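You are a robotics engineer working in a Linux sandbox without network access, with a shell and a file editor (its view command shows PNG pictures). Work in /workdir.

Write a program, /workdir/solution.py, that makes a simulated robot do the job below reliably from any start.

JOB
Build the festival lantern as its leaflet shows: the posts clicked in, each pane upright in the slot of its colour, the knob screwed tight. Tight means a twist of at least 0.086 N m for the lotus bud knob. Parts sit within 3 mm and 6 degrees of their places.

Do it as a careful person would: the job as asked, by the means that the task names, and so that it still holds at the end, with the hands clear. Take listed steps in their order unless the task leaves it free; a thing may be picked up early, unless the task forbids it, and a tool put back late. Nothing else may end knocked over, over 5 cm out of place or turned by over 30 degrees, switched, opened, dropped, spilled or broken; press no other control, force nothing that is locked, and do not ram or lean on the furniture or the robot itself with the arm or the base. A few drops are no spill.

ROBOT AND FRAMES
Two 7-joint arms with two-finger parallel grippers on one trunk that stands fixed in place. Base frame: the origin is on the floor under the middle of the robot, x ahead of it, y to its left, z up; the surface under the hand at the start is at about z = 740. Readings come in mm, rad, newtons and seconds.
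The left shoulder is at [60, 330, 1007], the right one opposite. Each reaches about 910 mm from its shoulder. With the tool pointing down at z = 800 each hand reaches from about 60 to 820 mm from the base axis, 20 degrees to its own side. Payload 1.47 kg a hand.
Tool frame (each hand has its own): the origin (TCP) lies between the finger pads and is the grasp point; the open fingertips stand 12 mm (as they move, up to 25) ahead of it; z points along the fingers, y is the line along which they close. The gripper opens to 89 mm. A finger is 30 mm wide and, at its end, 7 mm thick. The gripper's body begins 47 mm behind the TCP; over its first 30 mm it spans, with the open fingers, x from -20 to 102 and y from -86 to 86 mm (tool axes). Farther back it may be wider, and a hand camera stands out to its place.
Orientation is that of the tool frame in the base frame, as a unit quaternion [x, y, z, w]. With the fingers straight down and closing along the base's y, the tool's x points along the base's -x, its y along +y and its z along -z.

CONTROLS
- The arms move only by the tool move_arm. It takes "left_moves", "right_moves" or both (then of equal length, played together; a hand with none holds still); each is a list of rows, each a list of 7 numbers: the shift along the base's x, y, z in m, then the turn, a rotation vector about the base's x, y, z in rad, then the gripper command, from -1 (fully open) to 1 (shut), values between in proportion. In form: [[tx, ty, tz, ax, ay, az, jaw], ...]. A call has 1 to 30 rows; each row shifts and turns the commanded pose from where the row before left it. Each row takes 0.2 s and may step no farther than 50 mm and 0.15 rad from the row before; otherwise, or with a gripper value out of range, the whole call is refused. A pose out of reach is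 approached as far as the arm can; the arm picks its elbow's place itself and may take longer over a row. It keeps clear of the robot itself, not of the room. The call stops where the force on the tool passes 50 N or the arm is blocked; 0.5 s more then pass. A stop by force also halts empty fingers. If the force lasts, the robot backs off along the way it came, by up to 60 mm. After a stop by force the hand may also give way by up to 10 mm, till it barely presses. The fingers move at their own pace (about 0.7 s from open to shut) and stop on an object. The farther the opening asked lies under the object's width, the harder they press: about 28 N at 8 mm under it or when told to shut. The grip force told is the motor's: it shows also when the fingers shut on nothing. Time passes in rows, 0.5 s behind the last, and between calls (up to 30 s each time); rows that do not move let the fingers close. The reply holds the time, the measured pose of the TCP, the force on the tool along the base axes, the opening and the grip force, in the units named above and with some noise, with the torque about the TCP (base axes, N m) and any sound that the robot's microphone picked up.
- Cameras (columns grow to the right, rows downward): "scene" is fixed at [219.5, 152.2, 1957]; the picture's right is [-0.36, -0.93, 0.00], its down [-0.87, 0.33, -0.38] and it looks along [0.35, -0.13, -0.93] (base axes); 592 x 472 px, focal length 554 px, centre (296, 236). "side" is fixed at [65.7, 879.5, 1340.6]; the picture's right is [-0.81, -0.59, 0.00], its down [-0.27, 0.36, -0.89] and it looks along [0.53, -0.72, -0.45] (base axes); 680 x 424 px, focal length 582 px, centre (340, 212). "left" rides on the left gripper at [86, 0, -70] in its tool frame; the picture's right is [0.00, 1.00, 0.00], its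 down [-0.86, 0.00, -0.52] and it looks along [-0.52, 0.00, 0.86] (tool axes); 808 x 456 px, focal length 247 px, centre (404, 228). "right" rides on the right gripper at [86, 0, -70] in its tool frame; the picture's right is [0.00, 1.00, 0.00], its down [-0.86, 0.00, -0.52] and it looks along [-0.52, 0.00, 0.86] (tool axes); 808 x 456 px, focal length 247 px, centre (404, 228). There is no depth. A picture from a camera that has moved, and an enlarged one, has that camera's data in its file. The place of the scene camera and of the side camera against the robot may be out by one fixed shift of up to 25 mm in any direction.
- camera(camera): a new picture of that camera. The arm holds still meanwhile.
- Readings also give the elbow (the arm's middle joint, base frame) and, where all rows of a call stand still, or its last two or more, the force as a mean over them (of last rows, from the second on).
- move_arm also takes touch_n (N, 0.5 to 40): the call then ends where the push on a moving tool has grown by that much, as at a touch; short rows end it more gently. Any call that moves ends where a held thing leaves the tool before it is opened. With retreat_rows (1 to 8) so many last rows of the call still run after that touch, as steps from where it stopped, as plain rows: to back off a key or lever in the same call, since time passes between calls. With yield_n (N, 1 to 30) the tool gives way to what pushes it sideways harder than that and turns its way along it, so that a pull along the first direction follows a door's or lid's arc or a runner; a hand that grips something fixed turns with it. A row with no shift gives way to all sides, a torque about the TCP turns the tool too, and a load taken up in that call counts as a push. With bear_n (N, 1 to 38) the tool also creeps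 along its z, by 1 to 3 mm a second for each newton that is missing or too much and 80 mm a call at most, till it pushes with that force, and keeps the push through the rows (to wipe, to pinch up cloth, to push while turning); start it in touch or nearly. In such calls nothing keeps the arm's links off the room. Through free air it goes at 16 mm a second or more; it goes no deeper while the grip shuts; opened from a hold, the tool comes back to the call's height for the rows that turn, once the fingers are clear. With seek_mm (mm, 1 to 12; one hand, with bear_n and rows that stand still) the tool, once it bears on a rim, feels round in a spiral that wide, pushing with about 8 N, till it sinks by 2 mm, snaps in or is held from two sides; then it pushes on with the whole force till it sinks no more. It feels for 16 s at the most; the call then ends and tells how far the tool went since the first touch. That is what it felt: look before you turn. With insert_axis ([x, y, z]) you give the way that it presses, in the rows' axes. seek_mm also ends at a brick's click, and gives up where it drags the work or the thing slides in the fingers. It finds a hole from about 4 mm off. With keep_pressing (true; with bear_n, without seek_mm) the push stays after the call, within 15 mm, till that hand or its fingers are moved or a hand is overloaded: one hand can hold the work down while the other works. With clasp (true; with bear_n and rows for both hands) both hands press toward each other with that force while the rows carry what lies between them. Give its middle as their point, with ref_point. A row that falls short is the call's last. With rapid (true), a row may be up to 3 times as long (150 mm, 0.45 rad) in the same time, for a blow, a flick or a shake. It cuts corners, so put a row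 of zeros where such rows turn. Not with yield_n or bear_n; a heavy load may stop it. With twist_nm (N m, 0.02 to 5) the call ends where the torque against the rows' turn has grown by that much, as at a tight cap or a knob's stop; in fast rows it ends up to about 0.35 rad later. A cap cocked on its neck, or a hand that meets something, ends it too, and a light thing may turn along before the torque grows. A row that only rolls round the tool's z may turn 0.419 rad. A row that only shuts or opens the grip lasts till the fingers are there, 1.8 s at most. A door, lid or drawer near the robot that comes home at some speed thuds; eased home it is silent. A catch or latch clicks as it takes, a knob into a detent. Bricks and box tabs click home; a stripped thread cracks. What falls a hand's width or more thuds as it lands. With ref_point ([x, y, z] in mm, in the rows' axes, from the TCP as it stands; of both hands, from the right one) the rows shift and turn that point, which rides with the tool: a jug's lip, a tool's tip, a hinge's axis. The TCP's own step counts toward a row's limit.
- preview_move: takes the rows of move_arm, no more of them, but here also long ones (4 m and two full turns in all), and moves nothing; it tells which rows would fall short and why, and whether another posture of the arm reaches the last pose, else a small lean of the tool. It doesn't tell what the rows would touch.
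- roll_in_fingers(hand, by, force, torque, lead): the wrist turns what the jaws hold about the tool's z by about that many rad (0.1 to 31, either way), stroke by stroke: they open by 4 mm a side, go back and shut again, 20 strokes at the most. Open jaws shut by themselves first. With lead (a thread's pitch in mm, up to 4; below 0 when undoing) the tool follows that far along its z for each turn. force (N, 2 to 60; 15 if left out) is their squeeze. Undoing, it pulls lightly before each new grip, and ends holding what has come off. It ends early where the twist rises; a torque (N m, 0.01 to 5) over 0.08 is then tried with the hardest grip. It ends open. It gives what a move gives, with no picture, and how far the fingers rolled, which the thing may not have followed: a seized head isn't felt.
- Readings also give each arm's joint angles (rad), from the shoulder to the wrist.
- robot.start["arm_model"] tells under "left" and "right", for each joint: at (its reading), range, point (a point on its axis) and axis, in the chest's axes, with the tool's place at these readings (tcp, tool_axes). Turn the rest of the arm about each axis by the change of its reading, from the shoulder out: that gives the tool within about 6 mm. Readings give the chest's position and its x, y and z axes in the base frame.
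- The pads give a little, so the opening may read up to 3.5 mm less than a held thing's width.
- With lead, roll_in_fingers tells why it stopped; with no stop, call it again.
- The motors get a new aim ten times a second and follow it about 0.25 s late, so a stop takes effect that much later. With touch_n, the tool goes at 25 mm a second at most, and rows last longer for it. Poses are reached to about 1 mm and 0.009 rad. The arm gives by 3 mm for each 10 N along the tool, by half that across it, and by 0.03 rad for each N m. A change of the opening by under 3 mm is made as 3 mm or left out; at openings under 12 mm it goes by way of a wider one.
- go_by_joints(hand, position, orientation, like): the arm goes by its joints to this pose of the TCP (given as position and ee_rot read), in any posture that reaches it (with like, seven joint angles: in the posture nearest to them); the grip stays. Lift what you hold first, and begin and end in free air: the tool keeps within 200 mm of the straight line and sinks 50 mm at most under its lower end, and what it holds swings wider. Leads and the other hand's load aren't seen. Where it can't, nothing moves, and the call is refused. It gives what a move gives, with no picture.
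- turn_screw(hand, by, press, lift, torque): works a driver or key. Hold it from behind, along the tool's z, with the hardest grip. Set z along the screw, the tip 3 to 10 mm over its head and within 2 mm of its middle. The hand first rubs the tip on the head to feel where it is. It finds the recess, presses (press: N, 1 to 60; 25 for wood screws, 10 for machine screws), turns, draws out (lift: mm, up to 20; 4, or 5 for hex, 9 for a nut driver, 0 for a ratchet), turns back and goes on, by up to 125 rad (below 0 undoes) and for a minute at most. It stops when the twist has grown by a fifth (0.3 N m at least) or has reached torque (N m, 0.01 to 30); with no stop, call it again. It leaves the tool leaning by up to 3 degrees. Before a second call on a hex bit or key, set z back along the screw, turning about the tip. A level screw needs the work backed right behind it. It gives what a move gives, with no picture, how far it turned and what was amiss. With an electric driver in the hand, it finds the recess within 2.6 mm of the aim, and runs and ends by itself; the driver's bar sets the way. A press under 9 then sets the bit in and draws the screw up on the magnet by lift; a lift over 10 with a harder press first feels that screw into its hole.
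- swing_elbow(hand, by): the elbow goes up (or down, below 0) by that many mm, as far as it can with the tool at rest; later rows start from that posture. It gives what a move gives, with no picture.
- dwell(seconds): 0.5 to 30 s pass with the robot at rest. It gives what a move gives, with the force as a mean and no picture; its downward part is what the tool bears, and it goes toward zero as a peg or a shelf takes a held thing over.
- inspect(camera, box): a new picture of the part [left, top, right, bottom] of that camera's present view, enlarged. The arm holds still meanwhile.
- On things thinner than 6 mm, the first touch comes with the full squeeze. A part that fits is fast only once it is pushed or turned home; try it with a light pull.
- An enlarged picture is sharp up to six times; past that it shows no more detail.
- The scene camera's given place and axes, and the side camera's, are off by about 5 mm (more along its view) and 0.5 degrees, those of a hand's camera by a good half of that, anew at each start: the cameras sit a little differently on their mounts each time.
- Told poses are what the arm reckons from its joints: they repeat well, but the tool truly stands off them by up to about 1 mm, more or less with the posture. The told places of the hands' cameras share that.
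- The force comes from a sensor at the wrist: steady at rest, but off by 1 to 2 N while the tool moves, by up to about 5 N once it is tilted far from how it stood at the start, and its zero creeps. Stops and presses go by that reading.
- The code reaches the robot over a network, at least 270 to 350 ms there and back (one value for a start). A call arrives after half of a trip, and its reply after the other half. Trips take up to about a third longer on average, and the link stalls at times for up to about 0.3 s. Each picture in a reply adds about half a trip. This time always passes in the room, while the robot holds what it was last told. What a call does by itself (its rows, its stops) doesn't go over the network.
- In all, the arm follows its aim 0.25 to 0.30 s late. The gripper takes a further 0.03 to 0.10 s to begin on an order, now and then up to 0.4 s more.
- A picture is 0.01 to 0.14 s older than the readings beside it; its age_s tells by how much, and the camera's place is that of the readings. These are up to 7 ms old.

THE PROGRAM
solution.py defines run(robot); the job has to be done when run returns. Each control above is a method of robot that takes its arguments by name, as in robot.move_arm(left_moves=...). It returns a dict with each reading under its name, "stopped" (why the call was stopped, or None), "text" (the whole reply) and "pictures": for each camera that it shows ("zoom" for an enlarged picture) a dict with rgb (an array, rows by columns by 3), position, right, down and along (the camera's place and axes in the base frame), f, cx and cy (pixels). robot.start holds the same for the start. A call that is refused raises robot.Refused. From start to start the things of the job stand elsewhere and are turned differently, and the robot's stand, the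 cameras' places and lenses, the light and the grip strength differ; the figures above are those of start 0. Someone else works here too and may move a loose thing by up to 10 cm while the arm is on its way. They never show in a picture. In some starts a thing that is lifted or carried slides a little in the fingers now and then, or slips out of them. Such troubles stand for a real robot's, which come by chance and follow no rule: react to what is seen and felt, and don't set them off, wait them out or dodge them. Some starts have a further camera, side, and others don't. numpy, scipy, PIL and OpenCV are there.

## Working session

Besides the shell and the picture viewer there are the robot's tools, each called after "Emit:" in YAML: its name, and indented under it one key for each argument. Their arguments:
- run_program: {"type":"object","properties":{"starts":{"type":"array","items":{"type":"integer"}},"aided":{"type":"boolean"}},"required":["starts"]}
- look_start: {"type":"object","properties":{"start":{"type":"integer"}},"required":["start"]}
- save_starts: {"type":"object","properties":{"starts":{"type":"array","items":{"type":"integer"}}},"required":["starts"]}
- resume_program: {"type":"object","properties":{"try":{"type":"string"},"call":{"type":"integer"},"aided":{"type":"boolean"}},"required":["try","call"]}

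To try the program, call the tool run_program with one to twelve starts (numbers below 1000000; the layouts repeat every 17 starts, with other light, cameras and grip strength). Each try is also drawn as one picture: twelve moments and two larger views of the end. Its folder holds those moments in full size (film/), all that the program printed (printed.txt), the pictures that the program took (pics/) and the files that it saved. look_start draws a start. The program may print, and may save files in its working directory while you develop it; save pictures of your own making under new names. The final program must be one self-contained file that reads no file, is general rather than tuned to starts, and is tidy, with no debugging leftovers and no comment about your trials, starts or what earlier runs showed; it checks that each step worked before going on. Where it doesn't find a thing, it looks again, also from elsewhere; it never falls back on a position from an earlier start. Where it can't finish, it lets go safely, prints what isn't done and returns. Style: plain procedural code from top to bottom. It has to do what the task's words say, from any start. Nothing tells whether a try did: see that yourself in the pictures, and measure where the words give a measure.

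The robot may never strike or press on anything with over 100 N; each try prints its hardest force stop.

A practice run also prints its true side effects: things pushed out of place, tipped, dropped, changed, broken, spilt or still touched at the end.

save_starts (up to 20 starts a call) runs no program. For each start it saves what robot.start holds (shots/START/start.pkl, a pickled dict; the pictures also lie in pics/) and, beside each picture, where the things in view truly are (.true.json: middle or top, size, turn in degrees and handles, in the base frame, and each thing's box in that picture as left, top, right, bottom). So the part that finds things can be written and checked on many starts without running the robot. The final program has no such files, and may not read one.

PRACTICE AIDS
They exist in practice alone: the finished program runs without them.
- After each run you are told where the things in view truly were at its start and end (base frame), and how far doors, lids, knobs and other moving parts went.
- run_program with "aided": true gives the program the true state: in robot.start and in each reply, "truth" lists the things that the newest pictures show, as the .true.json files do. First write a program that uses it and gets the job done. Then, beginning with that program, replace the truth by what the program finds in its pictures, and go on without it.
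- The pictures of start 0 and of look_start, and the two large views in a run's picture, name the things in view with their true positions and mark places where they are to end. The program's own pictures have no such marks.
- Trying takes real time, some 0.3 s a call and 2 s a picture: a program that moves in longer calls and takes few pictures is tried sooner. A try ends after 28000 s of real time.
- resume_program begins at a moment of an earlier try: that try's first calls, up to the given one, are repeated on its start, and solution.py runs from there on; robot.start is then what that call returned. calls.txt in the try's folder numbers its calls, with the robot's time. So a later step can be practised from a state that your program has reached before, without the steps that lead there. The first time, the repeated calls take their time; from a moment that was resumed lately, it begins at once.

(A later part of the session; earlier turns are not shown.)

```bash
cd /workdir && cat src/80_handle.py src/90_job.py
```

```text
# ---------------------------------------------------------------- taking things

def find_again(root, hand, view):
    """Fits a loose thing in a close view; if it is not there, looks for it round about."""
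    if view is not None and settle_on(root, view, [root["pose"]], 10, 0.08):
        return True
    for camera in (hand, *fixed_cameras()):
        if find(root, photo(camera), middle_of(root), 150):
            return True
    for member in family(root):
        member["lost"] = True
    return False


def look_at(thing, hand):
    """Measures a thing from the hand that waits by it. False if it is no longer about there."""
    root, before = root_of(thing), middle_of(thing)
    view = photo(hand, room_round([thing], 20 if root is thing else 45))
    if not find_again(root, hand, view) or view is None or norm(middle_of(thing) - before) > 12:
        return False
    for pane in riders(root["name"]) if thing["kind"] == "pane" else []:
        if pane["kind"] == "pane" and norm(pane["pose"][0] - thing["pose"][0]) < 45:
            find_lean(pane, [view])
    if root is not thing:
        fit([view], [in_holder(thing)], (3, 2, 1.5, 1.0, 0.7))
    if not borne_out([thing], [view]):
        thing.update(host=None, lost=True)
    return not thing["lost"]


def centred(pose, thing, grip):
    """A thing's pose in the tool frame after the fingers have shut on it."""
    point = carry(pose, carry(grip["pose"], vec(0, 0, 12)))
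    closing = pose[1] @ grip["pose"][1][:, 1]
    if thing["kind"] in ("pane", "base"):
        rotation = align(closing, vec(0, 1, 0))
    else:
        rotation = align(pose[1][:, 2], unit(pose[1][:, 2] * (1, 0, 1)))
    return shifted(pivoted(pose, rotation, point), -point[1] * vec(0, 1, 0))


def steady(pane, hand):
    """Opens the fingers just a little and sways them, so that the pane ends leaning on neither."""
    set_opening(hand, 12.3)
    aim, (position, axes) = STATE["aim"][hand], tool_pose(hand)
    middle = np.clip((seat_pose(pane["station"])[0] - position) @ axes[:, 1], -1.5, 1.5)
    sways = middle + vec(1, 2, 2.5, 2.5, 1.3, 0, -1.3, -2.5, -2.5, -2.5, -1.3, 0, 0)
    play(hand, [shifted(aim, sway * axes[:, 1]) for sway in sways])


def let_go(hand, opening):
    """Opens the fingers and draws them back."""
    for thing in riders(hand):
        thing["host"] = None
    set_opening(hand, opening)
    return go(hand, backed(tool_pose(hand)))


def grasp(thing, hand, grip, angle):
    """Goes to a thing, looks at it and shuts the fingers on it. False if they hold nothing."""
    on_thing = compose((vec(0, 0, 0), spin(angle)), grip["pose"])
    STATE["opening"][hand] = grip["opening"]
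    if not (park(other_hand(hand)) and travel(hand, backed(compose(thing["pose"], on_thing)))
            and look_at(thing, hand)):
        return False
    tool = compose(thing["pose"], on_thing)
    if hand_gap(obstacles(hand, family(thing)), tool, grip["opening"]) < 0.7:
        return False
    free = force_on(hand)
    if go_exactly(hand, backed(tool, BACK - 5), 1.5) and go(hand, tool, touch_n=5) \
            and go_exactly(hand, tool, touch_n=5) and norm(force_on(hand) - free) < 4:
        set_opening(hand, max(grip["width"] - (3 if thing["kind"] == "drum" else 9), 0))
        if is_gripped(hand, grip):
            planned = thing["pose"][0], thing["pose"][1] @ spin(angle)
            in_hand = centred(compose(invert(tool_pose(hand)), planned), thing, grip)
            thing.update({"host": hand, "grip": grip,
                          "in hand": (in_hand[0], in_hand[1] @ spin(-angle))})
            return True
    let_go(hand, grip["opening"])
    return False


def take(thing, hand, grip, angle):
    """Grasps a thing and draws it straight out of where it stands."""
    rise, host = rise_of(thing), thing["host"]
    if not grasp(thing, hand, grip, angle):
        return False
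    start = STATE["aim"][hand]
    if not go(hand, shifted(tool_pose(hand), rise * UP), touch_n=6) and thing["host"] == hand:
        play(hand, straight(STATE["aim"][hand], start))
        let_go(hand, grip["opening"])
        thing["host"] = host
    return thing["host"] == hand


# ---------------------------------------------------------------- watching a joint

def height_over(thing, station):
    return thing["pose"][0][2] - seat_pose(station)[0][2]


def joint_of(station):
    """Points that enclose the place where a thing meets its seat."""
    reach = (-station["size"], station["size"])
    return seat_pose(station)[0] + grid(reach, reach, (-8, 8)) + station["mouth"] * UP


def watch(hand, thing, station):
    """Takes the free hand to where its camera best shows the held thing go into its seat.

    The holding hand's camera can't tell well how the thing lies between the pads."""
    seat, held = seat_pose(station)[0], tool_pose(thing["host"])
    cloud, height = obstacles(hand).data, height_over(thing, station)
    tree = cKDTree(np.vstack([cloud, cloud - height * UP, cloud + BACK * UP]))
    bearing, poses = heading(seat - shoulder(hand)), []
    for around, away, level, lean, roll in grid(span(2.0, 0.4), (230, 320), (930, 1020, 1110),
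                                                (0.45, 0.85), (-1.4, 0, 1.4)):
        toward = spin(bearing + around)[:, 0]
        poses.append((vec(*(seat - away * toward)[:2], level),
                      turn(lean * np.cross(toward, UP)) @ tool_axes(bearing + roll)))
    joints, strain = postures(hand, poses)
    skin = skin_of([thing])
    skin = np.r_[skin[thinned(len(skin), 30)], joint_of(station) + height * UP]
    lens, others, ranked = lens_of(hand), known_things(family(thing)), []
    own_side = SIDE[hand] * arm_links(hand, joints)[0][:, 4, 1] > 40
    for k in np.flatnonzero((strain < 0.8) & own_side & (arm_gaps(tree, hand, joints) > 40)):
        view = lens_at(lens, poses[k])
        seen = in_sight(view, np.r_[skin, skin - height * UP], others).reshape(2, -1).mean(1)
        ray = middle_of(thing) - height * UP - view["told"][0]
        merit = seen[0] * (0.3 + seen[1]) * (0.4 + abs(unit(ray) @ held[1][:, 1]))
        if seen[0] > 0.4:
            ranked.append((norm(ray) / 1500 + 0.3 * strain[k] ** 3 - merit, k))
    roomy = (k for _, k in sorted(ranked) if hand_gap(tree, poses[k], OPEN) > 35)
    STATE["opening"][hand] = OPEN
    return any(travel(hand, poses[k]) for k in itertools.islice(roomy, 3))


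def in_fingers(thing, play):
    """A held thing, free to slide and turn on the pads, as fit takes it."""
    twist = 3 if thing["kind"] in ("frame", "roof") else 1
    return thing, pivot_of(thing), freedom(play * vec(1.5, 0.3, 1.5), play * vec(0.5, 2.5, twist),
                                           tool_pose(thing["host"])[1])


def look_at_joint(thing, station, watchers, play):
    """Measures the held thing and what it goes into, in the same pictures. False if either is
    not as it should be; play tells how loosely the thing's place in the fingers is known."""
    hand, root = thing["host"], root_of(THINGS[station["host"]])
    views = [photo(hand), photo(hand, joint_of(station))]
    views += [photo(camera, np.r_[room_round([thing], 25), joint_of(station)])
              for camera in watchers]
    views = [view for view in views if view]
    set_pose(root, at_rest(root, root["pose"]))
    starts = thing["pose"], root["pose"]
    fit(views, [in_fingers(thing, play), resting(root, 2.0)])
    for doubtful, start, reach, swing in ((root, starts[1], 8, 0.05), (thing, starts[0], 20, 0.5)):
        if watchers and not matches(doubtful, views):
            set_pose(doubtful, start)
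            search(doubtful, views, reach, swing)
            fit(views, [in_fingers(thing, play), resting(root, 2.0)])
    if matches(thing, views):
        thing["in hand"] = compose(invert(tool_pose(hand)), thing["pose"])
    if not matches(root, views):
        set_pose(root, starts[1])
        find_again(root, hand, None)
        return False
    return matches(thing, views)


def matches(thing, views):
    """Whether each view that shows enough of a thing has its edges where they should be."""
    found = [evidence(firm_family(thing), [view]) for view in views]
    return all(count < 40 or edges > 0.6 for edges, _, count in found)


# ---------------------------------------------------------------- joining things

def tool_over(thing, station, angle, height):
    """The tool's pose that has the held thing so high over its seat."""
    position, axes = seat_pose(station)
    return compose((position + height * UP, axes @ spin(angle)), invert(thing["in hand"]))


def off_line(thing, station, goal):
    """How far aside the held thing's joint is from where it would be with the tool at the goal."""
    joint = seat_pose(station)[0] + (height_over(thing, station) + station["foot"]) * UP
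    change = compose(goal, invert(tool_pose(thing["host"])))
    twist = abs(turn_of(change[1])[2]) * station["size"] if thing["shape"]["fold"] else 0
    return norm((carry(change, joint) - joint)[:2]) + 0.5 * twist


def enter(thing, station, angle, aside, free):
    """Eases the held thing into the mouth of its seat in small steps, each of which also
    corrects it sideways. False if it meets the rim."""
    hand, entry, height = thing["host"], station["entry"], height_over(thing, station)
    for step in range(20):
        goal = shifted(tool_over(thing, station, angle, height), aside)
        waiting = 0.6 < height - entry < 3.2 and step < 10 and off_line(thing, station, goal) > 0.35
        down = 0.3 if waiting else min(2.0, max(1.3, height - entry - 2.5))
        go(hand, shifted(eased(hand, goal), -down * UP))
        if thing["host"] != hand:
            return False
        height = height_over(thing, station)
        if height < max(entry - 3, station["short"]) or (force_on(hand) - free)[2] > 2.5:
            break
    return height < max(entry - 2, station["short"])


def lower(thing, station):
    """Lowers the held thing till it meets something. False if that is not its seat."""
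    hand = thing["host"]
    drop, aim = height_over(thing, station) + 2.5, STATE["aim"][hand]
    play(hand, straight(aim, shifted(aim, -drop * UP), 2.0), touch_n=3)
    return thing["host"] == hand and height_over(thing, station) < station["short"]


def insert(thing, station, angle):
    """Brings the held thing down from over its seat and in. Where it meets the rim, it is
    lifted and tried a little aside, best the way that the rim pushed it."""
    hand, aside = thing["host"], 0 * UP
    go_exactly(hand, tool_over(thing, station, angle, height_over(thing, station)), 1.5)
    free = force_on(hand)
    if not (go(hand, tool_over(thing, station, angle, station["entry"] + 7), touch_n=5)
            and thing["host"] == hand and look_at_joint(thing, station, [], 0.1)):
        return False
    for guess in ring_of(1.0, 0, 5)[[0, 2, 4, 1, 3]]:
        if enter(thing, station, angle, aside, free):
            return lower(thing, station)
        push = (force_on(hand) - free) * (1, 1, 0)
        aside = aside + 0.8 * unit(push) if norm(push) > 1 else seat_pose(station)[1] @ guess
        go(hand, shifted(tool_pose(hand), 4 * UP))
        if thing["host"] != hand or norm(force_on(hand) - free) > 3:
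            break
    return False


def put(thing, station, angle):
    """Carries the held thing to a station and lowers it in. It is still held when this ends."""
    hand = thing["host"]
    for _ in range(3):
        grip = dict(thing["grip"], pose=invert(thing["in hand"]))
        cost, better = best_stance(hand, obstacles(hand, family(thing), parked=True), thing,
                                   seat_pose(station), station["rise"], grip)
        angle = better if cost < math.inf else angle
        if not (park(other_hand(hand)) and thing["host"] == hand
                and travel(hand, tool_over(thing, station, angle, station["rise"]))
                and thing["host"] == hand):
            return False
        if station["host"] is None:
            return lower(thing, station)
        seat = seat_pose(station)[0]
        watchers = [other_hand(hand)] if watch(other_hand(hand), thing, station) else fixed_cameras()
        if thing["host"] == hand and look_at_joint(thing, station, watchers, 1.0) \
                and norm(seat_pose(station)[0] - seat) < 12 \
                and insert(thing, station, angle):
            return True
        if thing["host"] != hand:
            return False
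        go(hand, shifted(tool_pose(hand),
                         max(station["rise"] - height_over(thing, station), 0) * UP))
        if thing["host"] != hand or THINGS[station["host"]]["lost"]:
            return False
    return False


def press(post, station):
    """Pushes the held post straight down, a little harder each time, till it clicks."""
    hand = post["host"]
    (position, axes), aim, free = tool_pose(hand), STATE["aim"][hand], force_on(hand)[2]
    clicked = False
    for _ in range(25):
        push = force_on(hand)[2] - free
        if clicked or push > 45.5 or post["host"] != hand:
            break
        down = min(4.0, (47 - push) / 1.5)
        moved = go(hand, (vec(*position[:2], tool_pose(hand)[0][2] - down), axes))
        clicked = "snap" in STATE["text"] or "click" in STATE["text"]
        if not moved:
            return clicked
    play(hand, straight(STATE["aim"][hand], (vec(*aim[0][:2], tool_pose(hand)[0][2]), aim[1])))
    return clicked


def knob_gap(station):
    """How high the knob stands over its seat, as both hands see it. None if it is not there."""
    knob = THINGS["knob"]
    set_pose(knob, seat_pose(station))
    views = [view for view in (photo(hand, room_round([knob], 35)) for hand in HANDS) if view]
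    fit(views, [resting(THINGS["base"], 2.0)])
    set_pose(knob, seat_pose(station))
    shifts = np.outer(np.arange(-1, 12, 0.5), UP)
    scores = sum(sweep(knob, view, shifts, [0 * UP], 1.0, 150, 250) for view in views)
    set_pose(knob, shifted(knob["pose"], shifts[scores.argmax()]))
    return shifts[scores.argmax(), 2] if borne_out([knob], views) else None


def screw(knob, station):
    """Turns the held knob down its thread till it is tight on the roof."""
    hand = knob["host"]
    by, over_knob = 20, shifted(tool_pose(hand), -knob["pose"][0])
    for _ in range(8):
        note(STATE["robot"].roll_in_fingers(hand=hand, by=by, force=15, torque=TWIST,
                                            lead=math.copysign(1, by)))
        STATE["aim"][hand], STATE["opening"][hand] = tool_pose(hand), knob["grip"]["opening"]
        tight = by > 0 and "torque asked" in str(STATE["stopped"])
        stand_still(hand)
        gap = knob_gap(station)
        if gap is None or tight and gap < 2:
            return gap is not None
        by = -7 if tight else 20
        go_exactly(hand, shifted(over_knob, knob["pose"][0]), touch_n=5)
    return False


def release(thing, station, hand):
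    """Lets go of a thing at its station and checks with both cameras that it sits right."""
    thing.update(host=None, station=station, lost=False)
    if thing["grip"]["width"] < 8 and thing["kind"] == "pane":
        steady(thing, hand)
    let_go(hand, thing["grip"]["opening"])
    if station["host"] is None:
        set_pose(thing, at_rest(thing, thing["pose"]))
        return look_at(thing, hand)
    views = [view for view in (photo(camera, room_round([thing], 45))
                               for camera in (hand, other_hand(hand))) if view]
    return (fit_seated(thing, station, views)
            and norm(thing["pose"][0] - seat_pose(station)[0]) < 2.5
            and (thing["kind"] == "pane" or lean_of(thing) < 4.5 * DEG))


def straighten(pane):
    """Sets a pane upright that has tipped against a rail of its slot."""
    for _ in range(4):
        if lean_of(pane) < 1.8 * DEG:
            return True
        here = make_station(None, pane["pose"], 0, 0, 0)
        cost, *hop = best_hop(pane, here, here, {})
        if cost < math.inf and grasp(pane, *hop[:3]):
            hand, (foot, axes) = hop[0], pane["pose"]
            go_exactly(hand, pivoted(tool_pose(hand), align(axes[:, 2], UP), foot), touch_n=8)
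            if pane["host"] != hand or not release(pane, pane["station"], hand):
                return False
    return lean_of(pane) < 1.8 * DEG


# ---------------------------------------------------------------- the job

def put_back(thing, start):
    """Frees the hand of a thing that could not be put where it should go."""
    hand = thing["host"]
    for station in [start] * (start["host"] is None) + way_stations(thing):
        if thing["host"] == hand and put(thing, station, 0.0):
            return release(thing, station, hand)
    return thing["host"] != hand


def bring(thing, goals, finish=None):
    """Brings a thing to one of the goals, by way of other places if it takes another grip."""
    for _ in range(8):
        refresh()
        hop = plan_move(thing, goals) if find_lost() else None
        if hop is None:
            return False
        station, hand, grip, angle, end_angle = hop
        start = make_station(thing["host"], thing["pose"], 0, 15, 0, 6.0)
        thing["stations"] = [thing["station"]] * bool(thing["host"]) + [station]
        if take(thing, hand, grip, angle) and put(thing, station, end_angle):
            done = any(station is goal for goal in goals) and (not finish or finish(thing, station))
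            if release(thing, station, hand) and done:
                return True
        else:
            thing["failures"].append((hand, grip["cost"]))
            if thing["host"] == hand and not put_back(thing, start):
                return False
    return False


def slide_base():
    """Draws the base along the table to where both hands reach all round it."""
    base = THINGS["base"]
    for _ in range(4):
        refresh()
        start = base["pose"][0]
        if max(norm((start - shoulder(hand))[:2]) for hand in HANDS) < 590:
            return True
        others = cKDTree(skin_of(known_things(family(base)))[:, :2])
        spots = SITE + grid(span(100, 10), span(60, 10), [0])
        way = start + np.linspace(0.2, 1, 9)[:, None, None] * (spots - start)
        room = others.query(way[..., :2])[0] - 108
        far = np.max([norm((spots - shoulder(hand))[:, :2]) for hand in HANDS], axis=0)
        merit = (0.3 * room[-1].clip(max=50) - far.clip(min=560) - 0.1 * norm(spots - start)
                 - 1000 * (room.min(0) < min(6, others.query(start[:2])[0] - 109)))
        spot = spots[merit.argmax()]
        if norm(spot - start) < 12:
            return True
        hand, grip, angle = plan_slide(base, spot)
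        if hand is None:
            return False
        if grasp(base, hand, grip, angle):
            aim = STATE["aim"][hand]
            shift = (spot - base["pose"][0]) * (1, 1, 0) + 0.5 * UP
            play(hand, straight(aim, shifted(aim, shift), 10))
            let_go(hand, grip["opening"])
            set_pose(base, at_rest(base, base["pose"]))
            look_at(base, hand)
    return False


def stand_knob():
    knob = THINGS["knob"]
    spots = [station for station in way_stations(knob) if is_upright(station["seat"])]
    return bring(knob, spots)


def build():
    """The leaflet's steps in their order. Gives what is left undone."""
    if not survey():
        return "finding the parts"
    stand_knob()
    if not bring(THINGS["lamp"], [make_station("base", (PLATE * UP, LEVEL), 7.6, 26, 28)]):
        return "the lamp"
    if not bring(THINGS["drum"], [make_station("lamp", (38 * UP, LEVEL), 18, 72, 32, 2.5, foot=38)]):
        return "the shadow drum"
    slide_base()
    sockets = [make_station("base", socket, 13.6, 145, 20, 3.0, steepest=0) for socket in SOCKETS]
    sockets.sort(key=lambda socket: -norm(seat_pose(socket)[0] - shoulder("left")))
    for socket in sockets:
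        post = min(of_kind("post"), key=lambda post: (post["host"] == "base",
                                                      norm(post["pose"][0] - shoulder("left"))))
        if not bring(post, [socket], press):
            return "the posts"
    for colour in PANE_ORDER:
        pane = next(pane for pane in of_kind("pane") if pane["colour"] == colour)
        slot = make_station("base", STATE["slots"][colour], 13.0, 148, 40)
        if not (bring(pane, [slot]) and straighten(pane)):
            return f"the {colour} pane"
    look_over_panes()
    if not all(straighten(pane) for pane in of_kind("pane")):
        return "the panes"
    if not bring(THINGS["frame"], [make_station("base", (142 * UP, LEVEL), 12, 24, 95)]):
        return "the top frame"
    if not bring(THINGS["roof"], [make_station("frame", (10 * UP, LEVEL), 32, 60, 110, 2.5, foot=22)]):
        return "the roof"
    if not bring(THINGS["knob"], [make_station("roof", (44 * UP, LEVEL), 10, 25, 25, 7.7, steepest=0)],
                 screw):
        return "the knob"
    return None


def run(robot):
    take_stock(robot)
    for hand in HANDS:
        go_by_joints(hand, parking_pose(hand))
    undone = build()
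    for hand in HANDS:
        park(hand)
    print("The lantern is built." if undone is None else f"Not done: {undone} and what follows.")
```

```bash
cd /workdir && grep -n "#18[4-9] \|#19[0-2] " runs/015_start0/log.txt | cut -c1-700; cat dev/log.py
```

```text
533:   #184 t356  l1 {'touch_n': 5} [599.1 174.9 864. ] F [ 0.3  0.1 -0.3] T [-20  50  10] w 26.9 0.1  
534:   #185 t357  l1  [599.1 174.9 863.9] F [ 0.4  0.3 -0.4] T [-20  50  10] w 12.1 19.8  
536:  #186 t359  l1 {'touch_n': 6} [599.  174.8 892. ] F [ 0.1  0.6 -0.3] T [-90  20   0] w 12.1 20.0  
540:   #187 t363  l14  [ 565.4  -17.1 1040.4] F [-0.3  0.2 -0.8] T [-60 -30  10] w 12.1 19.7  left hand out of reach, approached as far as the arm can: row 10 (row 10: joint 1 at its end (1 is at the shoulder); short by 4.0 mm and 0.0 rad)
541:   #188 t364  l2  [ 565.3  -17.  1040.3] F [ 0.3  0.3 -0.5] T [-50  50  10] w 12.1 19.9  left hand out of reach, approached as far as the arm can: row 1 (row 1: joint 1 at its end (1 is at the shoulder); short by 26.0 mm and 0.017 rad)
542:   #189 t365  l2  [ 564.7  -18.2 1039.3] F [ 0.1  0.5 -0.5] T [-80  10  20] w 12.1 19.4  left hand out of reach, approached as far as the arm can: row 1 (row 1: joint 1 at its end (1 is at the shoulder); short by 26.0 mm and 0.017 rad)
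543:   #190 t366  l2  [ 564.4  -18.8 1039.2] F [-0.1  0.5 -0.6] T [-80 -10  10] w 12.1 19.8  left hand out of reach, approached as far as the arm can: row 1 (row 1: joint 1 at its end (1 is at the shoulder); short by 26.0 mm and 0.017 rad)
549:    #191 t371  l17  [586.7 324.2 945.4] F [ 0.1  0.5 -0.4] T [-80  20   0] w 12.1 19.6  
550:    #192 t372  l4  [600.3 175.  892.3] F [ 0.5  0.2 -0.3] T [-20  60   0] w 12.1 20.0  


# ======== dev tail: logging, overlays, checkpoints
import pickle, zlib, base64, time as _time, traceback, os
np.set_printoptions(suppress=True, precision=1, linewidth=200)
_L = {'f': None, 'd': 0, 'n': 0, 'pic': 0, 'truth': {}, 'brings': 0, 'skip': 0}
CHECKPOINT = globals().get('CHECKPOINT')
def log(*a):
    _L['f'].write(' ' * _L['d'] + ' '.join(str(x) for x in a) + '\n'); _L['f'].flush()
def _nm(x):
    if isinstance(x, dict):
        if 'name' in x: return x['name']
        if 'camera' in x: return 'view:' + x['camera']
        if 'tilt' in x: return f"grip{x['tilt']}/{x['width']}"
        if 'host' in x: return f"@{x['host']}"
        return '{}'
    if isinstance(x, tuple) and len(x) == 2 and isinstance(x[1], np.ndarray) and x[1].shape == (3, 3): return str(x[0])
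    if isinstance(x, (list, tuple)): return '[' + ' '.join(_nm(y) for y in x[:6]) + ']'
    if isinstance(x, float): return f'{x:.2f}'
    if callable(x): return x.__name__
    return str(x)[:40]
class Logged:
    def __init__(s, r): s.r = r; s.start = r.start; s.Refused = r.Refused
    def __getattr__(s, name):
        def call(**k):
            try: rep = getattr(s.r, name)(**k)
            except s.r.Refused as e:
                log('REFUSED', name, e); raise
            _L['n'] += 1
            for t in rep.get('truth') or []: _L['truth'][t['name'] + (str(np.round(np.array(t['centre'][:2]) / 25)) if 'post' in t['name'] else '')] = t
            if name in ('camera', 'inspect'): return rep
            h = k.get('hand') or ('left' if 'left_moves' in k else 'right')
            opt = {a: b for a, b in k.items() if not a.endswith('_moves') and a not in ('hand', 'like', 'position', 'orientation')}
            extra = [l for l in rep['text'].split('\n') if not l.startswith(('left_', 'right_', 'time', 'chest', 'truth', 'left joints', 'right joints'))]
            log(f"#{_L['n']} t{rep['time']:.0f} {name if name != 'move_arm' else ''} {h[0]}{len(k.get(h + '_moves', []))}", opt or '', np.array(rep[h + '_position']), 'F', np.array(rep[h + '_contact_force']), 'T', (np.array(rep[h + '_torque']) * 1000).round().astype(int), 'w', rep[h + '_width'], rep[h + '_grasp_force'], rep['stopped'] or '', ' | '.join(extra)[:700])
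            return rep
        return call
def _trace(name):
    f = globals()[name]
    def g(*a, **k):
        log('>', name, *[_nm(x) for x in a]); _L['d'] += 1; t0 = _time.process_time()
        try: r = f(*a, **k)
        finally: _L['d'] -= 1
        dt = _time.process_time() - t0
        log('<', name, _nm(r), f'({dt:.0f}s)' if dt > 2 else ''); return r
    g.__name__ = name; globals()[name] = g
def _overlay(view, things):
    im = np.clip(view['rgb'][:, :, ::-1], 0, 255).astype(np.uint8).copy()
    P, n = edges_in_sight(view, things, 500)
    for q in project(view, P): cv2.circle(im, tuple((q * 8).round().astype(int).tolist()), 6, (255, 255, 0), -1, cv2.LINE_AA, 3)
    return im
def _pose(t):
    p, a = t['pose']; return f"{t['name']} {p} yaw {heading(a[:, 0]) / DEG:.1f} z {a[:2, 2] / DEG}"
_fit = fit
_photo = photo
def photo(*a):
    v = _photo(*a)
    if v: v['call'] = _L['n']
    return v
def _snap(views, extra):
    st = {k: v for k, v in STATE.items() if k not in ('robot', 'first views', 'truth')}
    th = {n: {k: v for k, v in t.items() if k != 'shape'} for n, t in THINGS.items()}
    vs = [{k: x for k, x in v.items() if k not in ('rgb', 'maps')} for v in views]
    with open('snaps.bin', 'ab') as f: pickle.dump((_L['pic'] + 1, zlib.compress(pickle.dumps((st, th, vs, extra)))), f)
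def fit(views, free, *a, **k):
    if _L.get('mute'): return _fit(views, free, *a, **k)
    _snap(views, ([(t['name'], p, w) for t, p, w in free], a))
    before = [t['pose'] for t, _, _ in free]; r = _fit(views, free, *a, **k); ids = []
    for v in views:
        _L['pic'] += 1; ids.append(_L['pic'])
        if v['camera'] in HANDS or _L.get('all'):
            im = _overlay(v, [m for t, _, _ in free for m in family(t)]); cv2.putText(im, f"{_L['pic']} {v['camera']} #{_L['n']}", (5, 20), 0, .7, (0, 255, 255), 2)
            cv2.imwrite(f"f{_L['pic']:04d}.jpg", im, [1, 88])
    for (t, _, _), b in list(zip(free, before))[:2]:
        e = evidence([t], views)
        log('fit', ids, views[0]['camera'], _pose(t), 'moved', t['pose'][0] - b[0], f'{norm(turn_of(t["pose"][1] @ b[1].T)) / DEG:.1f}deg ev {e[0]:.2f} {e[1]:.2f} {e[2]}')
    return r
_sight = sight_base
def sight_base(c):
    _L['mute'] = 1; r = _sight(c); _L['mute'] = 0
    for v, seen, w in r: log('sight', c, _pose({'name': 'base', 'pose': compose(v['told'], seen)}))
    return r
_solve = solve_mounts
def solve_mounts(s):
    r = _solve(s); log('solved', _pose(THINGS['base']))
    for v, seen, w in s: log('  resid', v['camera'], _pose({'name': '', 'pose': compose(compose(v['told'], STATE['mounts'][v['camera']]), seen)}))
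    return r
def _save(tag):
    st = {k: v for k, v in STATE.items() if k not in ('robot', 'first views', 'truth')}
    st['first views'] = {c: dict(v, rgb=np.zeros(v['rgb'].shape, np.uint8), maps={}) for c, v in STATE['first views'].items()}
    th = {n: {k: v for k, v in t.items() if k != 'shape'} for n, t in THINGS.items()}
    open(f"ck{_L['n']}.bin", 'wb').write(zlib.compress(pickle.dumps((st, th, _L['n'], _L['brings'])), 9)); log('CHECKPOINT', _L['n'], tag)
def _step(name):
    f = globals()[name]
    def g(*a, **k):
        if _L['d']: return f(*a, **k)
        if _L['brings'] < _L['skip']:
            _L['brings'] += 1; return True
        _save(name + ' ' + ' '.join(_nm(x) for x in a[:1])); _L['brings'] += 1
        if _L['brings'] > globals().get('STOP_AFTER', 99): raise SystemExit
        t0 = STATE['time']; n0 = _L['n']; r = f(*a, **k)
        print(name if name != 'bring' else '', *[_nm(x) for x in a[:1]], 'ok' if r else 'FAILED', f"#{n0}-{_L['n']} {STATE['time'] - t0:.0f}s", end='; '); return r
    globals()[name] = g
for _n in 'survey find_lost calibrate read_colours bring slide_base stand_knob plan_move plan_slide take grasp look_at find_again find travel put look_at_joint watch insert enter straighten put_back lower press screw release fit_seated find_seated let_go knob_gap look_over_panes'.split() + globals().get('MORE', []):
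    if _n in globals(): _trace(_n)
for _n in ('survey', 'look_over_panes', 'bring', 'slide_base', 'stand_knob', 'straighten'): _step(_n)
_run = run; _stock = take_stock
def take_stock(robot):
    if not CHECKPOINT: return _stock(robot)
    st, th, n, b = pickle.loads(zlib.decompress(base64.b64decode(CHECKPOINT)))
    draw_shapes(); STATE.update(st); STATE['robot'] = robot; _L['n'] = n; _L['skip'] = b
    for name, t in th.items(): THINGS[name] = dict({'stations': []}, **t, shape=SHAPES[t['kind']])
    globals()['go_by_joints'] = lambda *a, _g=go_by_joints: _L['brings'] < b or _g(*a)
def run(robot):
    _L['f'] = open('log.txt', 'w'); t0 = _time.process_time()
    try: _run(Logged(robot))
    except SystemExit: pass
    except Exception: print(traceback.format_exc()[-900:]); log(traceback.format_exc())
    for t in THINGS.values(): log('END', _pose(t), t['host'], t['lost'], t['colour'])
    for c, m in STATE['mounts'].items(): log('mount', c, m[0], turn_of(m[1]) / DEG)
    print(f"cpu {_time.process_time() - t0:.0f}s calls {_L['n']} time {STATE['time']:.0f}")
```

```bash
cd /workdir && cat src/40_vision.py
```

```text
# ---------------------------------------------------------------- pictures

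def camera_pose(picture):
    axes = np.array([picture["right"], picture["down"], picture["along"]], float).T
    return vec(*picture["position"]), Rotation.from_matrix(axes).as_matrix()


def make_view(camera, picture):
    """A picture with its camera's data, colour-balanced on the table's wood."""
    view = {"camera": camera, "told": camera_pose(picture), "error": ORIGIN, "f": picture["f"],
            "centre": vec(picture["cx"], picture["cy"]) - 0.5, "maps": {},
            "rgb": np.asarray(picture["rgb"], np.float32), **robot_in_view(camera)}
    if camera not in STATE["gains"]:
        table = grid(range(260, 1000, 12), range(-620, 620, 12), [TABLE])
        table = table[in_sight(view, table, [])]
        if len(table) > 50:
            wood = np.median(sample(view["rgb"], project(view, table)), axis=0)
            STATE["gains"][camera] = (vec(130, 98, 66) / wood).astype(np.float32)
    view["rgb"] = view["rgb"] * STATE["gains"].get(camera, 1)
    return view


def robot_in_view(camera):
    """The grippers as boxes and the arms as balls, for telling what they hide from a camera."""
    grippers, balls = {}, np.zeros((0, 4))
    for hand in HANDS:
        boxes = hand_boxes(STATE[hand + "_width"])
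        if hand == camera:
            boxes = boxes[:9]
        else:
            middles, radii = arm_balls(hand, np.array([STATE[hand + "_joint angles"]]))
            balls = np.r_[balls, np.c_[middles[0], radii + 10]]
        planes = [np.r_[np.c_[-LEVEL, low], np.c_[LEVEL, -high]] for low, high in boxes]
        grippers[hand] = np.array(planes), tool_pose(hand)
    return {"grippers": grippers, "balls": balls}


def eye_of(view):
    return compose(compose(view["told"], STATE["mounts"][view["camera"]]), view["error"])


def project(view, points):
    seen = carry(invert(eye_of(view)), points)
    return view["centre"] + view["f"] * seen[..., :2] / np.maximum(seen[..., 2:], 1)


def pixel_size(view, points):
    return np.maximum(carry(invert(eye_of(view)), points)[..., 2], 1) / view["f"]


def sample(image, pixels):
    """The image's values at any array of pixels; zero outside it."""
    flat = pixels.reshape(-1, 2).astype(np.float32)
    rows = np.resize(flat, (len(flat) // 1000 + 1, 1000, 2))
    values = cv2.remap(image, rows, None, cv2.INTER_LINEAR).reshape(-1, *image.shape[2:])
    return values[:len(flat)].reshape(pixels.shape[:-1] + image.shape[2:])


def photo(camera, points=None):
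    """A new view; with points, enlarged to the part that holds them. None if they are not in it."""
    if points is None:
        return make_view(camera, STATE["robot"].camera(camera=camera)["pictures"][camera])
    lens = lens_of(camera)
    size = vec(*lens["rgb"].shape[1::-1])
    pixels = project(lens, points)
    low, high = np.clip(pixels.min(0), 0, size), np.clip(pixels.max(0), 0, size)
    if (high - low).min() < 4:
        return None
    half = np.maximum((high - low) / 2 + 3, size / 12)
    box = np.r_[np.maximum((low + high) / 2 - half, 0), np.minimum((low + high) / 2 + half, size)]
    reply = STATE["robot"].inspect(camera=camera, box=[int(edge) for edge in box])
    return make_view(camera, reply["pictures"]["zoom"])


def lens_of(camera):
    """A camera's first view, moved to where the camera and the arms are now."""
    first = STATE["first views"][camera]
    if camera in HANDS:
        first = lens_at(first, tool_pose(camera))
    return dict(first, **robot_in_view(camera))


def lens_at(view, tool):
    """A hand's view as it would be with the tool at another pose."""
    planes, pose = view["grippers"][view["camera"]]
    return dict(view, told=compose(tool, compose(invert(pose), view["told"])),
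                grippers={**view["grippers"], view["camera"]: (planes, tool)})


def room_round(things, margin):
    """Points that enclose the things with a margin."""
    skin = skin_of(things)
    return (skin[thinned(len(skin), 300), None] + margin * np.r_[LEVEL, -LEVEL]).reshape(-1, 3)


# ---------------------------------------------------------------- what a camera can see

def behind(solids, pose, points, eye):
    """Which points are hidden from the eye by convex solids that stand at the pose."""
    points, eye = carry(invert(pose), points), carry(invert(pose), eye)
    at_point = (solids[..., :3] @ points.T + solids[..., 3:] + 0.3).astype(np.float32)
    at_eye = (solids[..., :3] @ eye + solids[..., 3] + 0.3).astype(np.float32)[..., None]
    crossing = at_point / (at_point - at_eye + 1e-6)
    enters = np.where(at_point > 0, np.where(at_eye > 0, 2, crossing), 0).max(1)
    leaves = np.where(at_eye > 0, crossing, 1).min(1)
    return (enters < leaves).any(0)


def passes_balls(balls, points, eye):
    """For each ball (middle, radius) and each point: whether the line of sight meets the ball."""
    rays, middles = points - eye, balls[:, :3] - eye
    lengths, along = (rays * rays).sum(1), middles @ rays.T
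    share = np.clip(along / lengths, 0, 1)
    gaps = (middles * middles).sum(1)[:, None] - 2 * share * along + share ** 2 * lengths
    return gaps < balls[:, 3:] ** 2


def in_picture(view, points):
    pixels = project(view, points)
    inside = ((pixels > 4) & (pixels < vec(*view["rgb"].shape[1::-1]) - 5)).all(1)
    return inside & (pixel_size(view, points) * view["f"] > 25)


def in_sight(view, points, things):
    """Which points lie in the picture and are hidden neither by the things nor by the robot."""
    eye = eye_of(view)[0]
    seen = in_picture(view, points) & ~passes_balls(view["balls"], points, eye).any(0)
    blocks = [(planes, tool, tool[0], 190) for planes, tool in view["grippers"].values()]
    blocks += [(thing["shape"]["solids"], thing["pose"], middle_of(thing), thing["shape"]["radius"])
               for thing in things]
    balls = np.reshape([[*middle, radius] for _, _, middle, radius in blocks], (-1, 4))
    for (solids, pose, _, _), near in zip(blocks, passes_balls(balls, points, eye)):
        near &= seen
        if near.any():
            seen[near] = ~behind(solids, pose, points[near], eye)
    return seen


def with_others(view, things):
    """The things and all else that may hide them."""
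    return things if view.get("alone") else things + known_things(things)


def outline(thing, eye):
    """Points with directions on the thing's edges and, as the eye sees them, its round sides."""
    shape, eye = thing["shape"], carry(invert(thing["pose"]), eye)
    middles, radius, slope = shape["rods"][:, :3], shape["rods"][:, 3], shape["rods"][:, 4]
    to_eye = eye - middles
    cosine = (radius + slope * to_eye[:, 2]) / np.maximum(norm(to_eye[:, :2]), 1e-6)
    edges = [shape["edges"]]
    for side in (-1, 1):
        angle = np.arctan2(to_eye[:, 1], to_eye[:, 0]) + side * np.arccos(np.clip(cosine, -1, 1))
        outward = np.c_[np.cos(angle), np.sin(angle), 0 * angle]
        edges.append(np.c_[middles + radius[:, None] * outward,
                           unit(slope[:, None] * outward + UP)][np.abs(cosine) < 0.9])
    edges = np.vstack(edges)
    return carry(thing["pose"], edges[:, :3]), edges[:, 3:] @ thing["pose"][1].T


def edges_in_sight(view, things, most):
    """Edge points that the view shows, with the normals of the planes through them and the eye."""
    eye = eye_of(view)[0]
    points, directions = map(np.vstack, zip(*[outline(thing, eye) for thing in things]))
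    normals = np.cross(directions, unit(points - eye))
    keep = np.flatnonzero((norm(normals) > 0.25) & in_picture(view, points))
    keep = keep[thinned(len(keep), 2 * most)]
    keep = keep[in_sight(view, points[keep], with_others(view, things))]
    keep = keep[thinned(len(keep), most)]
    return points[keep], unit(normals[keep])


def dots_in_sight(view, things, most):
    """Points of the things' skins that the view shows, with their colours' numbers."""
    rows, total = [], sum(len(thing["shape"]["dots"]) for thing in things)
    for thing in things:
        dots = thing["shape"]["dots"]
        dots = dots[:4 * most * len(dots) // total + 1]
        points, normals = carry(thing["pose"], dots[:, :3]), dots[:, 3:6] @ thing["pose"][1].T
        colours = dots[:, 6].copy()
        if thing["colour"]:
            colours[:] = COLOUR_NAMES.index(thing["colour"])
        facing = (normals * unit(eye_of(view)[0] - points)).sum(1) > 0.15
        rows.append(np.c_[points, colours][facing])
    rows = np.vstack(rows)
    rows = rows[in_sight(view, rows[:, :3], with_others(view, things))]
    rows = rows[thinned(len(rows), most)]
    return rows[:, :3], rows[:, 3].astype(int)


def across_edges(view, normals):
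    """The direction in the picture across each edge."""
    return unit((normals @ eye_of(view)[1])[:, :2])


# ---------------------------------------------------------------- colours and edges

def chroma(rgb):
    logs = np.log(rgb + 12)
    return logs[..., :2] - logs[..., 1:]


def colour_distance(tints, name):
    if name == "dyed":
        return np.min([colour_distance(tints, colour) for colour in PANE_ORDER], axis=0)
    dull, strong = np.reshape(COLOURS[name], (2, 2)).astype(np.float32)
    share = np.clip((tints - dull) @ (strong - dull) / norm(strong - dull) ** 2, 0, 1)
    return norm(tints - dull - share[..., None] * (strong - dull))


def likeness(tints, name):
    """From 0 to 1, how much these tints are of this colour rather than of the table's."""
    own, wood = (1 / (1 + (colour_distance(tints, n) / 0.12) ** 2) for n in (name, "wood"))
    if name == "wood":
        return own
    foreign = np.clip(1 - 2.5 * wood, 0, 1)
    return 0.8 * own ** 2 / (own ** 2 + wood ** 2 + 0.05) + 0.2 * foreign


def shrunk(image, factor):
    small = cv2.resize(image, None, fx=1 / factor, fy=1 / factor, interpolation=cv2.INTER_AREA)
    return cv2.GaussianBlur(small, (0, 0), 0.6)


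def scaled_map(view, name, shrink):
    """A colour's likeness, or the edges' doubled directions, in the view shrunk by a factor."""
    maps = view["maps"]
    if (name, shrink) not in maps and name == "edges":
        logs = np.log(shrunk(view["rgb"], shrink) + 25)
        across, down = cv2.Sobel(logs, -1, 1, 0) / 8, cv2.Sobel(logs, -1, 0, 1) / 8
        field = np.dstack([(across ** 2 - down ** 2).sum(2), (2 * across * down).sum(2)])
        maps[name, shrink] = cv2.GaussianBlur(field / (norm(field)[..., None] + 0.004), (0, 0), 0.5)
    elif (name, shrink) not in maps:
        first = 2 if shrink > 3 else 1
        if (name, -first) not in maps:
            maps[name, -first] = likeness(chroma(shrunk(view["rgb"], first)), name)
        maps[name, shrink] = shrunk(maps[name, -first].astype(np.float32), shrink / first)
    return maps[name, shrink]


def sample_map(view, name, shrink, pixels):
    return sample(scaled_map(view, name, shrink), (pixels + 0.5) / shrink - 0.5)


def edge_offsets(view, points, normals, reach):
    """How far, in mm across each edge, the picture shows it from its place; and if it does."""
    if "smooth" not in view["maps"]:
        view["maps"]["smooth"] = np.log(cv2.GaussianBlur(view["rgb"], (0, 0), 0.8) + 25)
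    pixels, across = project(view, points), across_edges(view, normals)
    size = pixel_size(view, points) * norm((normals @ eye_of(view)[1])[:, :2])
    width = np.maximum(reach / size, 1.2)
    steps = np.linspace(-2, 2, 33)
    line = pixels[:, None] + (width[:, None] * steps)[..., None] * across[:, None]
    slope = 0
    for aside in (-1.5, 0, 1.5):
        here = line + aside * (across[:, ::-1] * (1, -1))[:, None]
        half = (np.maximum(width / 8, 0.8)[:, None] * across)[:, None]
        slope = slope + (sample(view["maps"]["smooth"], here + half)
                         - sample(view["maps"]["smooth"], here - half)) / 3
    slope = norm(slope)
    before, middle, after = slope[:, :-2], slope[:, 1:-1], slope[:, 2:]
    peaks = (middle > before) & (middle >= after) & (middle > 0.03)
    merit = peaks * np.minimum(middle, 0.3) * np.exp(-steps[1:-1] ** 2)
    best = np.arange(len(points)), merit.argmax(1)
    fine = 0.5 * (before - after)[best] / np.minimum((before - 2 * middle + after)[best], -1e-6)
    return (steps[1:-1][best[1]] + np.clip(fine, -1, 1) / 8) * width * size, peaks[best]


def evidence(things, views):
    """The shares of the things' edges and colours that the views bear out; the edges' count."""
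    found, alike = [np.zeros(0)], [np.zeros(0)]
    for view in views:
        points, normals = edges_in_sight(view, things, 400)
        dots, colours = dots_in_sight(view, things, 200)
        if len(points) < 8 or not len(dots):
            continue
        offsets, seen = edge_offsets(view, points, normals, 1.0)
        found.append(seen & (np.abs(offsets) < 0.45 + 0.5 * pixel_size(view, points)))
        tints = chroma(sample(view["rgb"], project(view, dots)))
        alike += [likeness(tints[colours == c], COLOUR_NAMES[c]) for c in set(colours)]
    found, alike = np.concatenate(found), np.concatenate(alike)
    return (found.mean(), alike.mean(), len(found)) if len(found) else (0.0, 0.0, 0)


# ---------------------------------------------------------------- fitting shapes to pictures

def pivot_of(thing):
    """What a thing turns about: the finger pads, its foot in a holder, or else its middle."""
    if thing["host"] in HANDS:
        return carry(tool_pose(thing["host"]), vec(0, 0, 12))
    return thing["pose"][0] if thing["host"] else middle_of(thing)


def surround(view, things, margin):
    """Points that the view shows just outside the things' outline."""
    skin, eye = skin_of(things), eye_of(view)
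    seen = carry(invert(eye), skin[thinned(len(skin), 400)])
    depth = max(seen[:, 2].mean(), 1)
    flat = seen[:, :2] / np.maximum(seen[:, 2:], 1) * depth
    around = ring_of(1, 0, 24)[:, :2]
    farthest = flat[(around @ flat.T).argmax(1)] + margin * around
    farthest = np.r_[farthest, (farthest + np.roll(farthest, 1, 0)) / 2]
    return carry(eye, np.c_[farthest, np.full(48, depth)])


def sweep(thing, view, shifts, turns, step, most_dots, most_edges=0):
    """Scores the thing at each shift and each turn about its pivot."""
    start, pivot = thing["pose"], pivot_of(thing)
    members = family(thing) if step > 1.2 else firm_family(thing)
    shrink = max(1, int(step / pixel_size(view, middle_of(thing))))
    scores = np.zeros((len(turns), len(shifts)))
    for row, rotation in zip(scores, turns):
        set_pose(thing, pivoted(start, turn(rotation), pivot))
        dots, colours = dots_in_sight(view, members, most_dots)
        for colour in set(colours):
            pixels = project(view, dots[colours == colour] + shifts[:, None])
            row += sample_map(view, COLOUR_NAMES[colour], shrink, pixels).sum(1) / (len(dots) + 5)
        if thing["host"] is None:
            pixels = project(view, surround(view, members, 3 + step) + shifts[:, None])
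            row += 0.4 * (sample_map(view, "wood", shrink, pixels).mean(1) - 1)
        if most_edges:
            points, normals = edges_in_sight(view, members, most_edges)
            x, y = across_edges(view, normals).T
            field = sample_map(view, "edges", shrink, project(view, points + shifts[:, None]))
            row += (field * np.c_[x * x - y * y, 2 * x * y]).sum((1, 2)) / (len(points) + 10)
    set_pose(thing, start)
    return scores


def search(thing, views, reach, swing):
    """Moves a thing to its best place within the reach and swing, and gives the score.

    A resting thing moves in the table's plane, a held one in that of the finger pads."""
    radius, fold, axes = thing["shape"]["radius"], thing["shape"]["fold"], LEVEL
    if thing["host"] in HANDS:
        axes = tool_pose(thing["host"])[1][:, [2, 0, 1]]
    elif is_upright(thing["pose"]):
        swing = min(swing, math.pi / fold) if fold else 0.0
    finest = max(1.0, 0.7 * pixel_size(views[0], middle_of(thing)))
    while True:
        step = max(reach / 11, swing * radius / 28, finest)
        shifts = grid(span(reach, step), span(reach, step), [0]) @ axes.T
        turns = np.outer(span(swing, 2 * step / radius), axes[:, 2])
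        scores = np.mean([sweep(thing, view, shifts, turns, step, 150, 250) for view in views], 0)
        row, column = np.unravel_index(scores.argmax(), scores.shape)
        set_pose(thing, shifted(pivoted(thing["pose"], turn(turns[row]), pivot_of(thing)),
                                shifts[column]))
        if step <= finest:
            return scores.max()
        reach, swing = min(reach, 2 * step), min(swing, 4 * step / radius)


def freedom(shifts, turns, axes=LEVEL):
    """How far something may be off: mm along and degrees about these axes, as a weight matrix."""
    weights = np.zeros((6, 6))
    weights[:3, :3] = axes / np.square(shifts) @ axes.T
    weights[3:, 3:] = axes / np.square(np.multiply(turns, DEG)) @ axes.T
    return weights


def fit(views, free, reaches=(2.5, 1.5, 1.0, 0.7, 0.7)):
    """Fits things to the edges in the views by robust least squares.

    free lists (thing, pivot, freedom); each thing's riders go with it. Each view may be a little
    off as well, the first hand's least. Gives the covariance of the things' poses."""
    weights = [weight for _, _, weight in free]
    for view in views:
        shift, angle = (0.8, 0.15) if view["camera"] in HANDS else (2.0, 0.1)
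        if view["camera"] == views[0]["camera"] in HANDS:
            shift, angle = 0.1, 0.03
        weights.append(freedom([shift] * 3, [angle] * 3))
        view["error"] = ORIGIN
    prior = np.zeros((6 * len(weights), 6 * len(weights)))
    for k, weight in enumerate(weights):
        prior[6 * k:6 * k + 6, 6 * k:6 * k + 6] = weight
    pivots = [carry(invert(thing["pose"]), pivot) for thing, pivot, _ in free]
    moved = np.zeros(len(prior))
    for reach in reaches:
        matrix, pull = prior.copy(), -prior @ moved
        for (v, view), (k, (thing, _, _)) in itertools.product(enumerate(views), enumerate(free)):
            points, normals = edges_in_sight(view, firm_family(thing), 500)
            if len(points) < 8:
                continue
            offsets, seen = edge_offsets(view, points, normals, reach)
            eye, size = eye_of(view), pixel_size(view, points)
            rows = np.zeros((len(points), len(weights), 6))
            rows[:, k] = np.c_[normals, np.cross(points - carry(thing["pose"], pivots[k]), normals)]
            rows[:, len(free) + v] = -np.c_[normals @ eye[1],
                                            np.cross(points - eye[0], normals) @ eye[1]]
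            rows = rows.reshape(len(points), -1)
            trust = seen / (1 + (offsets / np.maximum(0.5 * reach, 0.5 * size)) ** 2)
            trust *= min(0.5, 60 / len(points)) / (0.2 ** 2 + (0.4 * size) ** 2)
            matrix += rows.T * trust @ rows
            pull += rows.T @ (trust * offsets)
        step = np.linalg.solve(matrix, pull)
        moved += step
        changes = [(change[:3], turn(change[3:])) for change in step.reshape(-1, 6)]
        for (thing, _, _), pivot, (shift, rotation) in zip(free, pivots, changes):
            pose = pivoted(thing["pose"], rotation, carry(thing["pose"], pivot))
            set_pose(thing, shifted(pose, shift))
        for view, change in zip(views, changes[len(free):]):
            view["error"] = compose(view["error"], change)
    return np.linalg.inv(matrix)[:6 * len(free), :6 * len(free)]


def resting(thing, reach=6.0):
    """A thing that is free only to shift and turn on what it stands on, as fit takes it."""
    yaw = 0.01 if is_upright(thing["pose"]) and not thing["shape"]["fold"] else 8
    return thing, middle_of(thing), freedom([reach, reach, 0.3], [0.08, 0.08, yaw])
```

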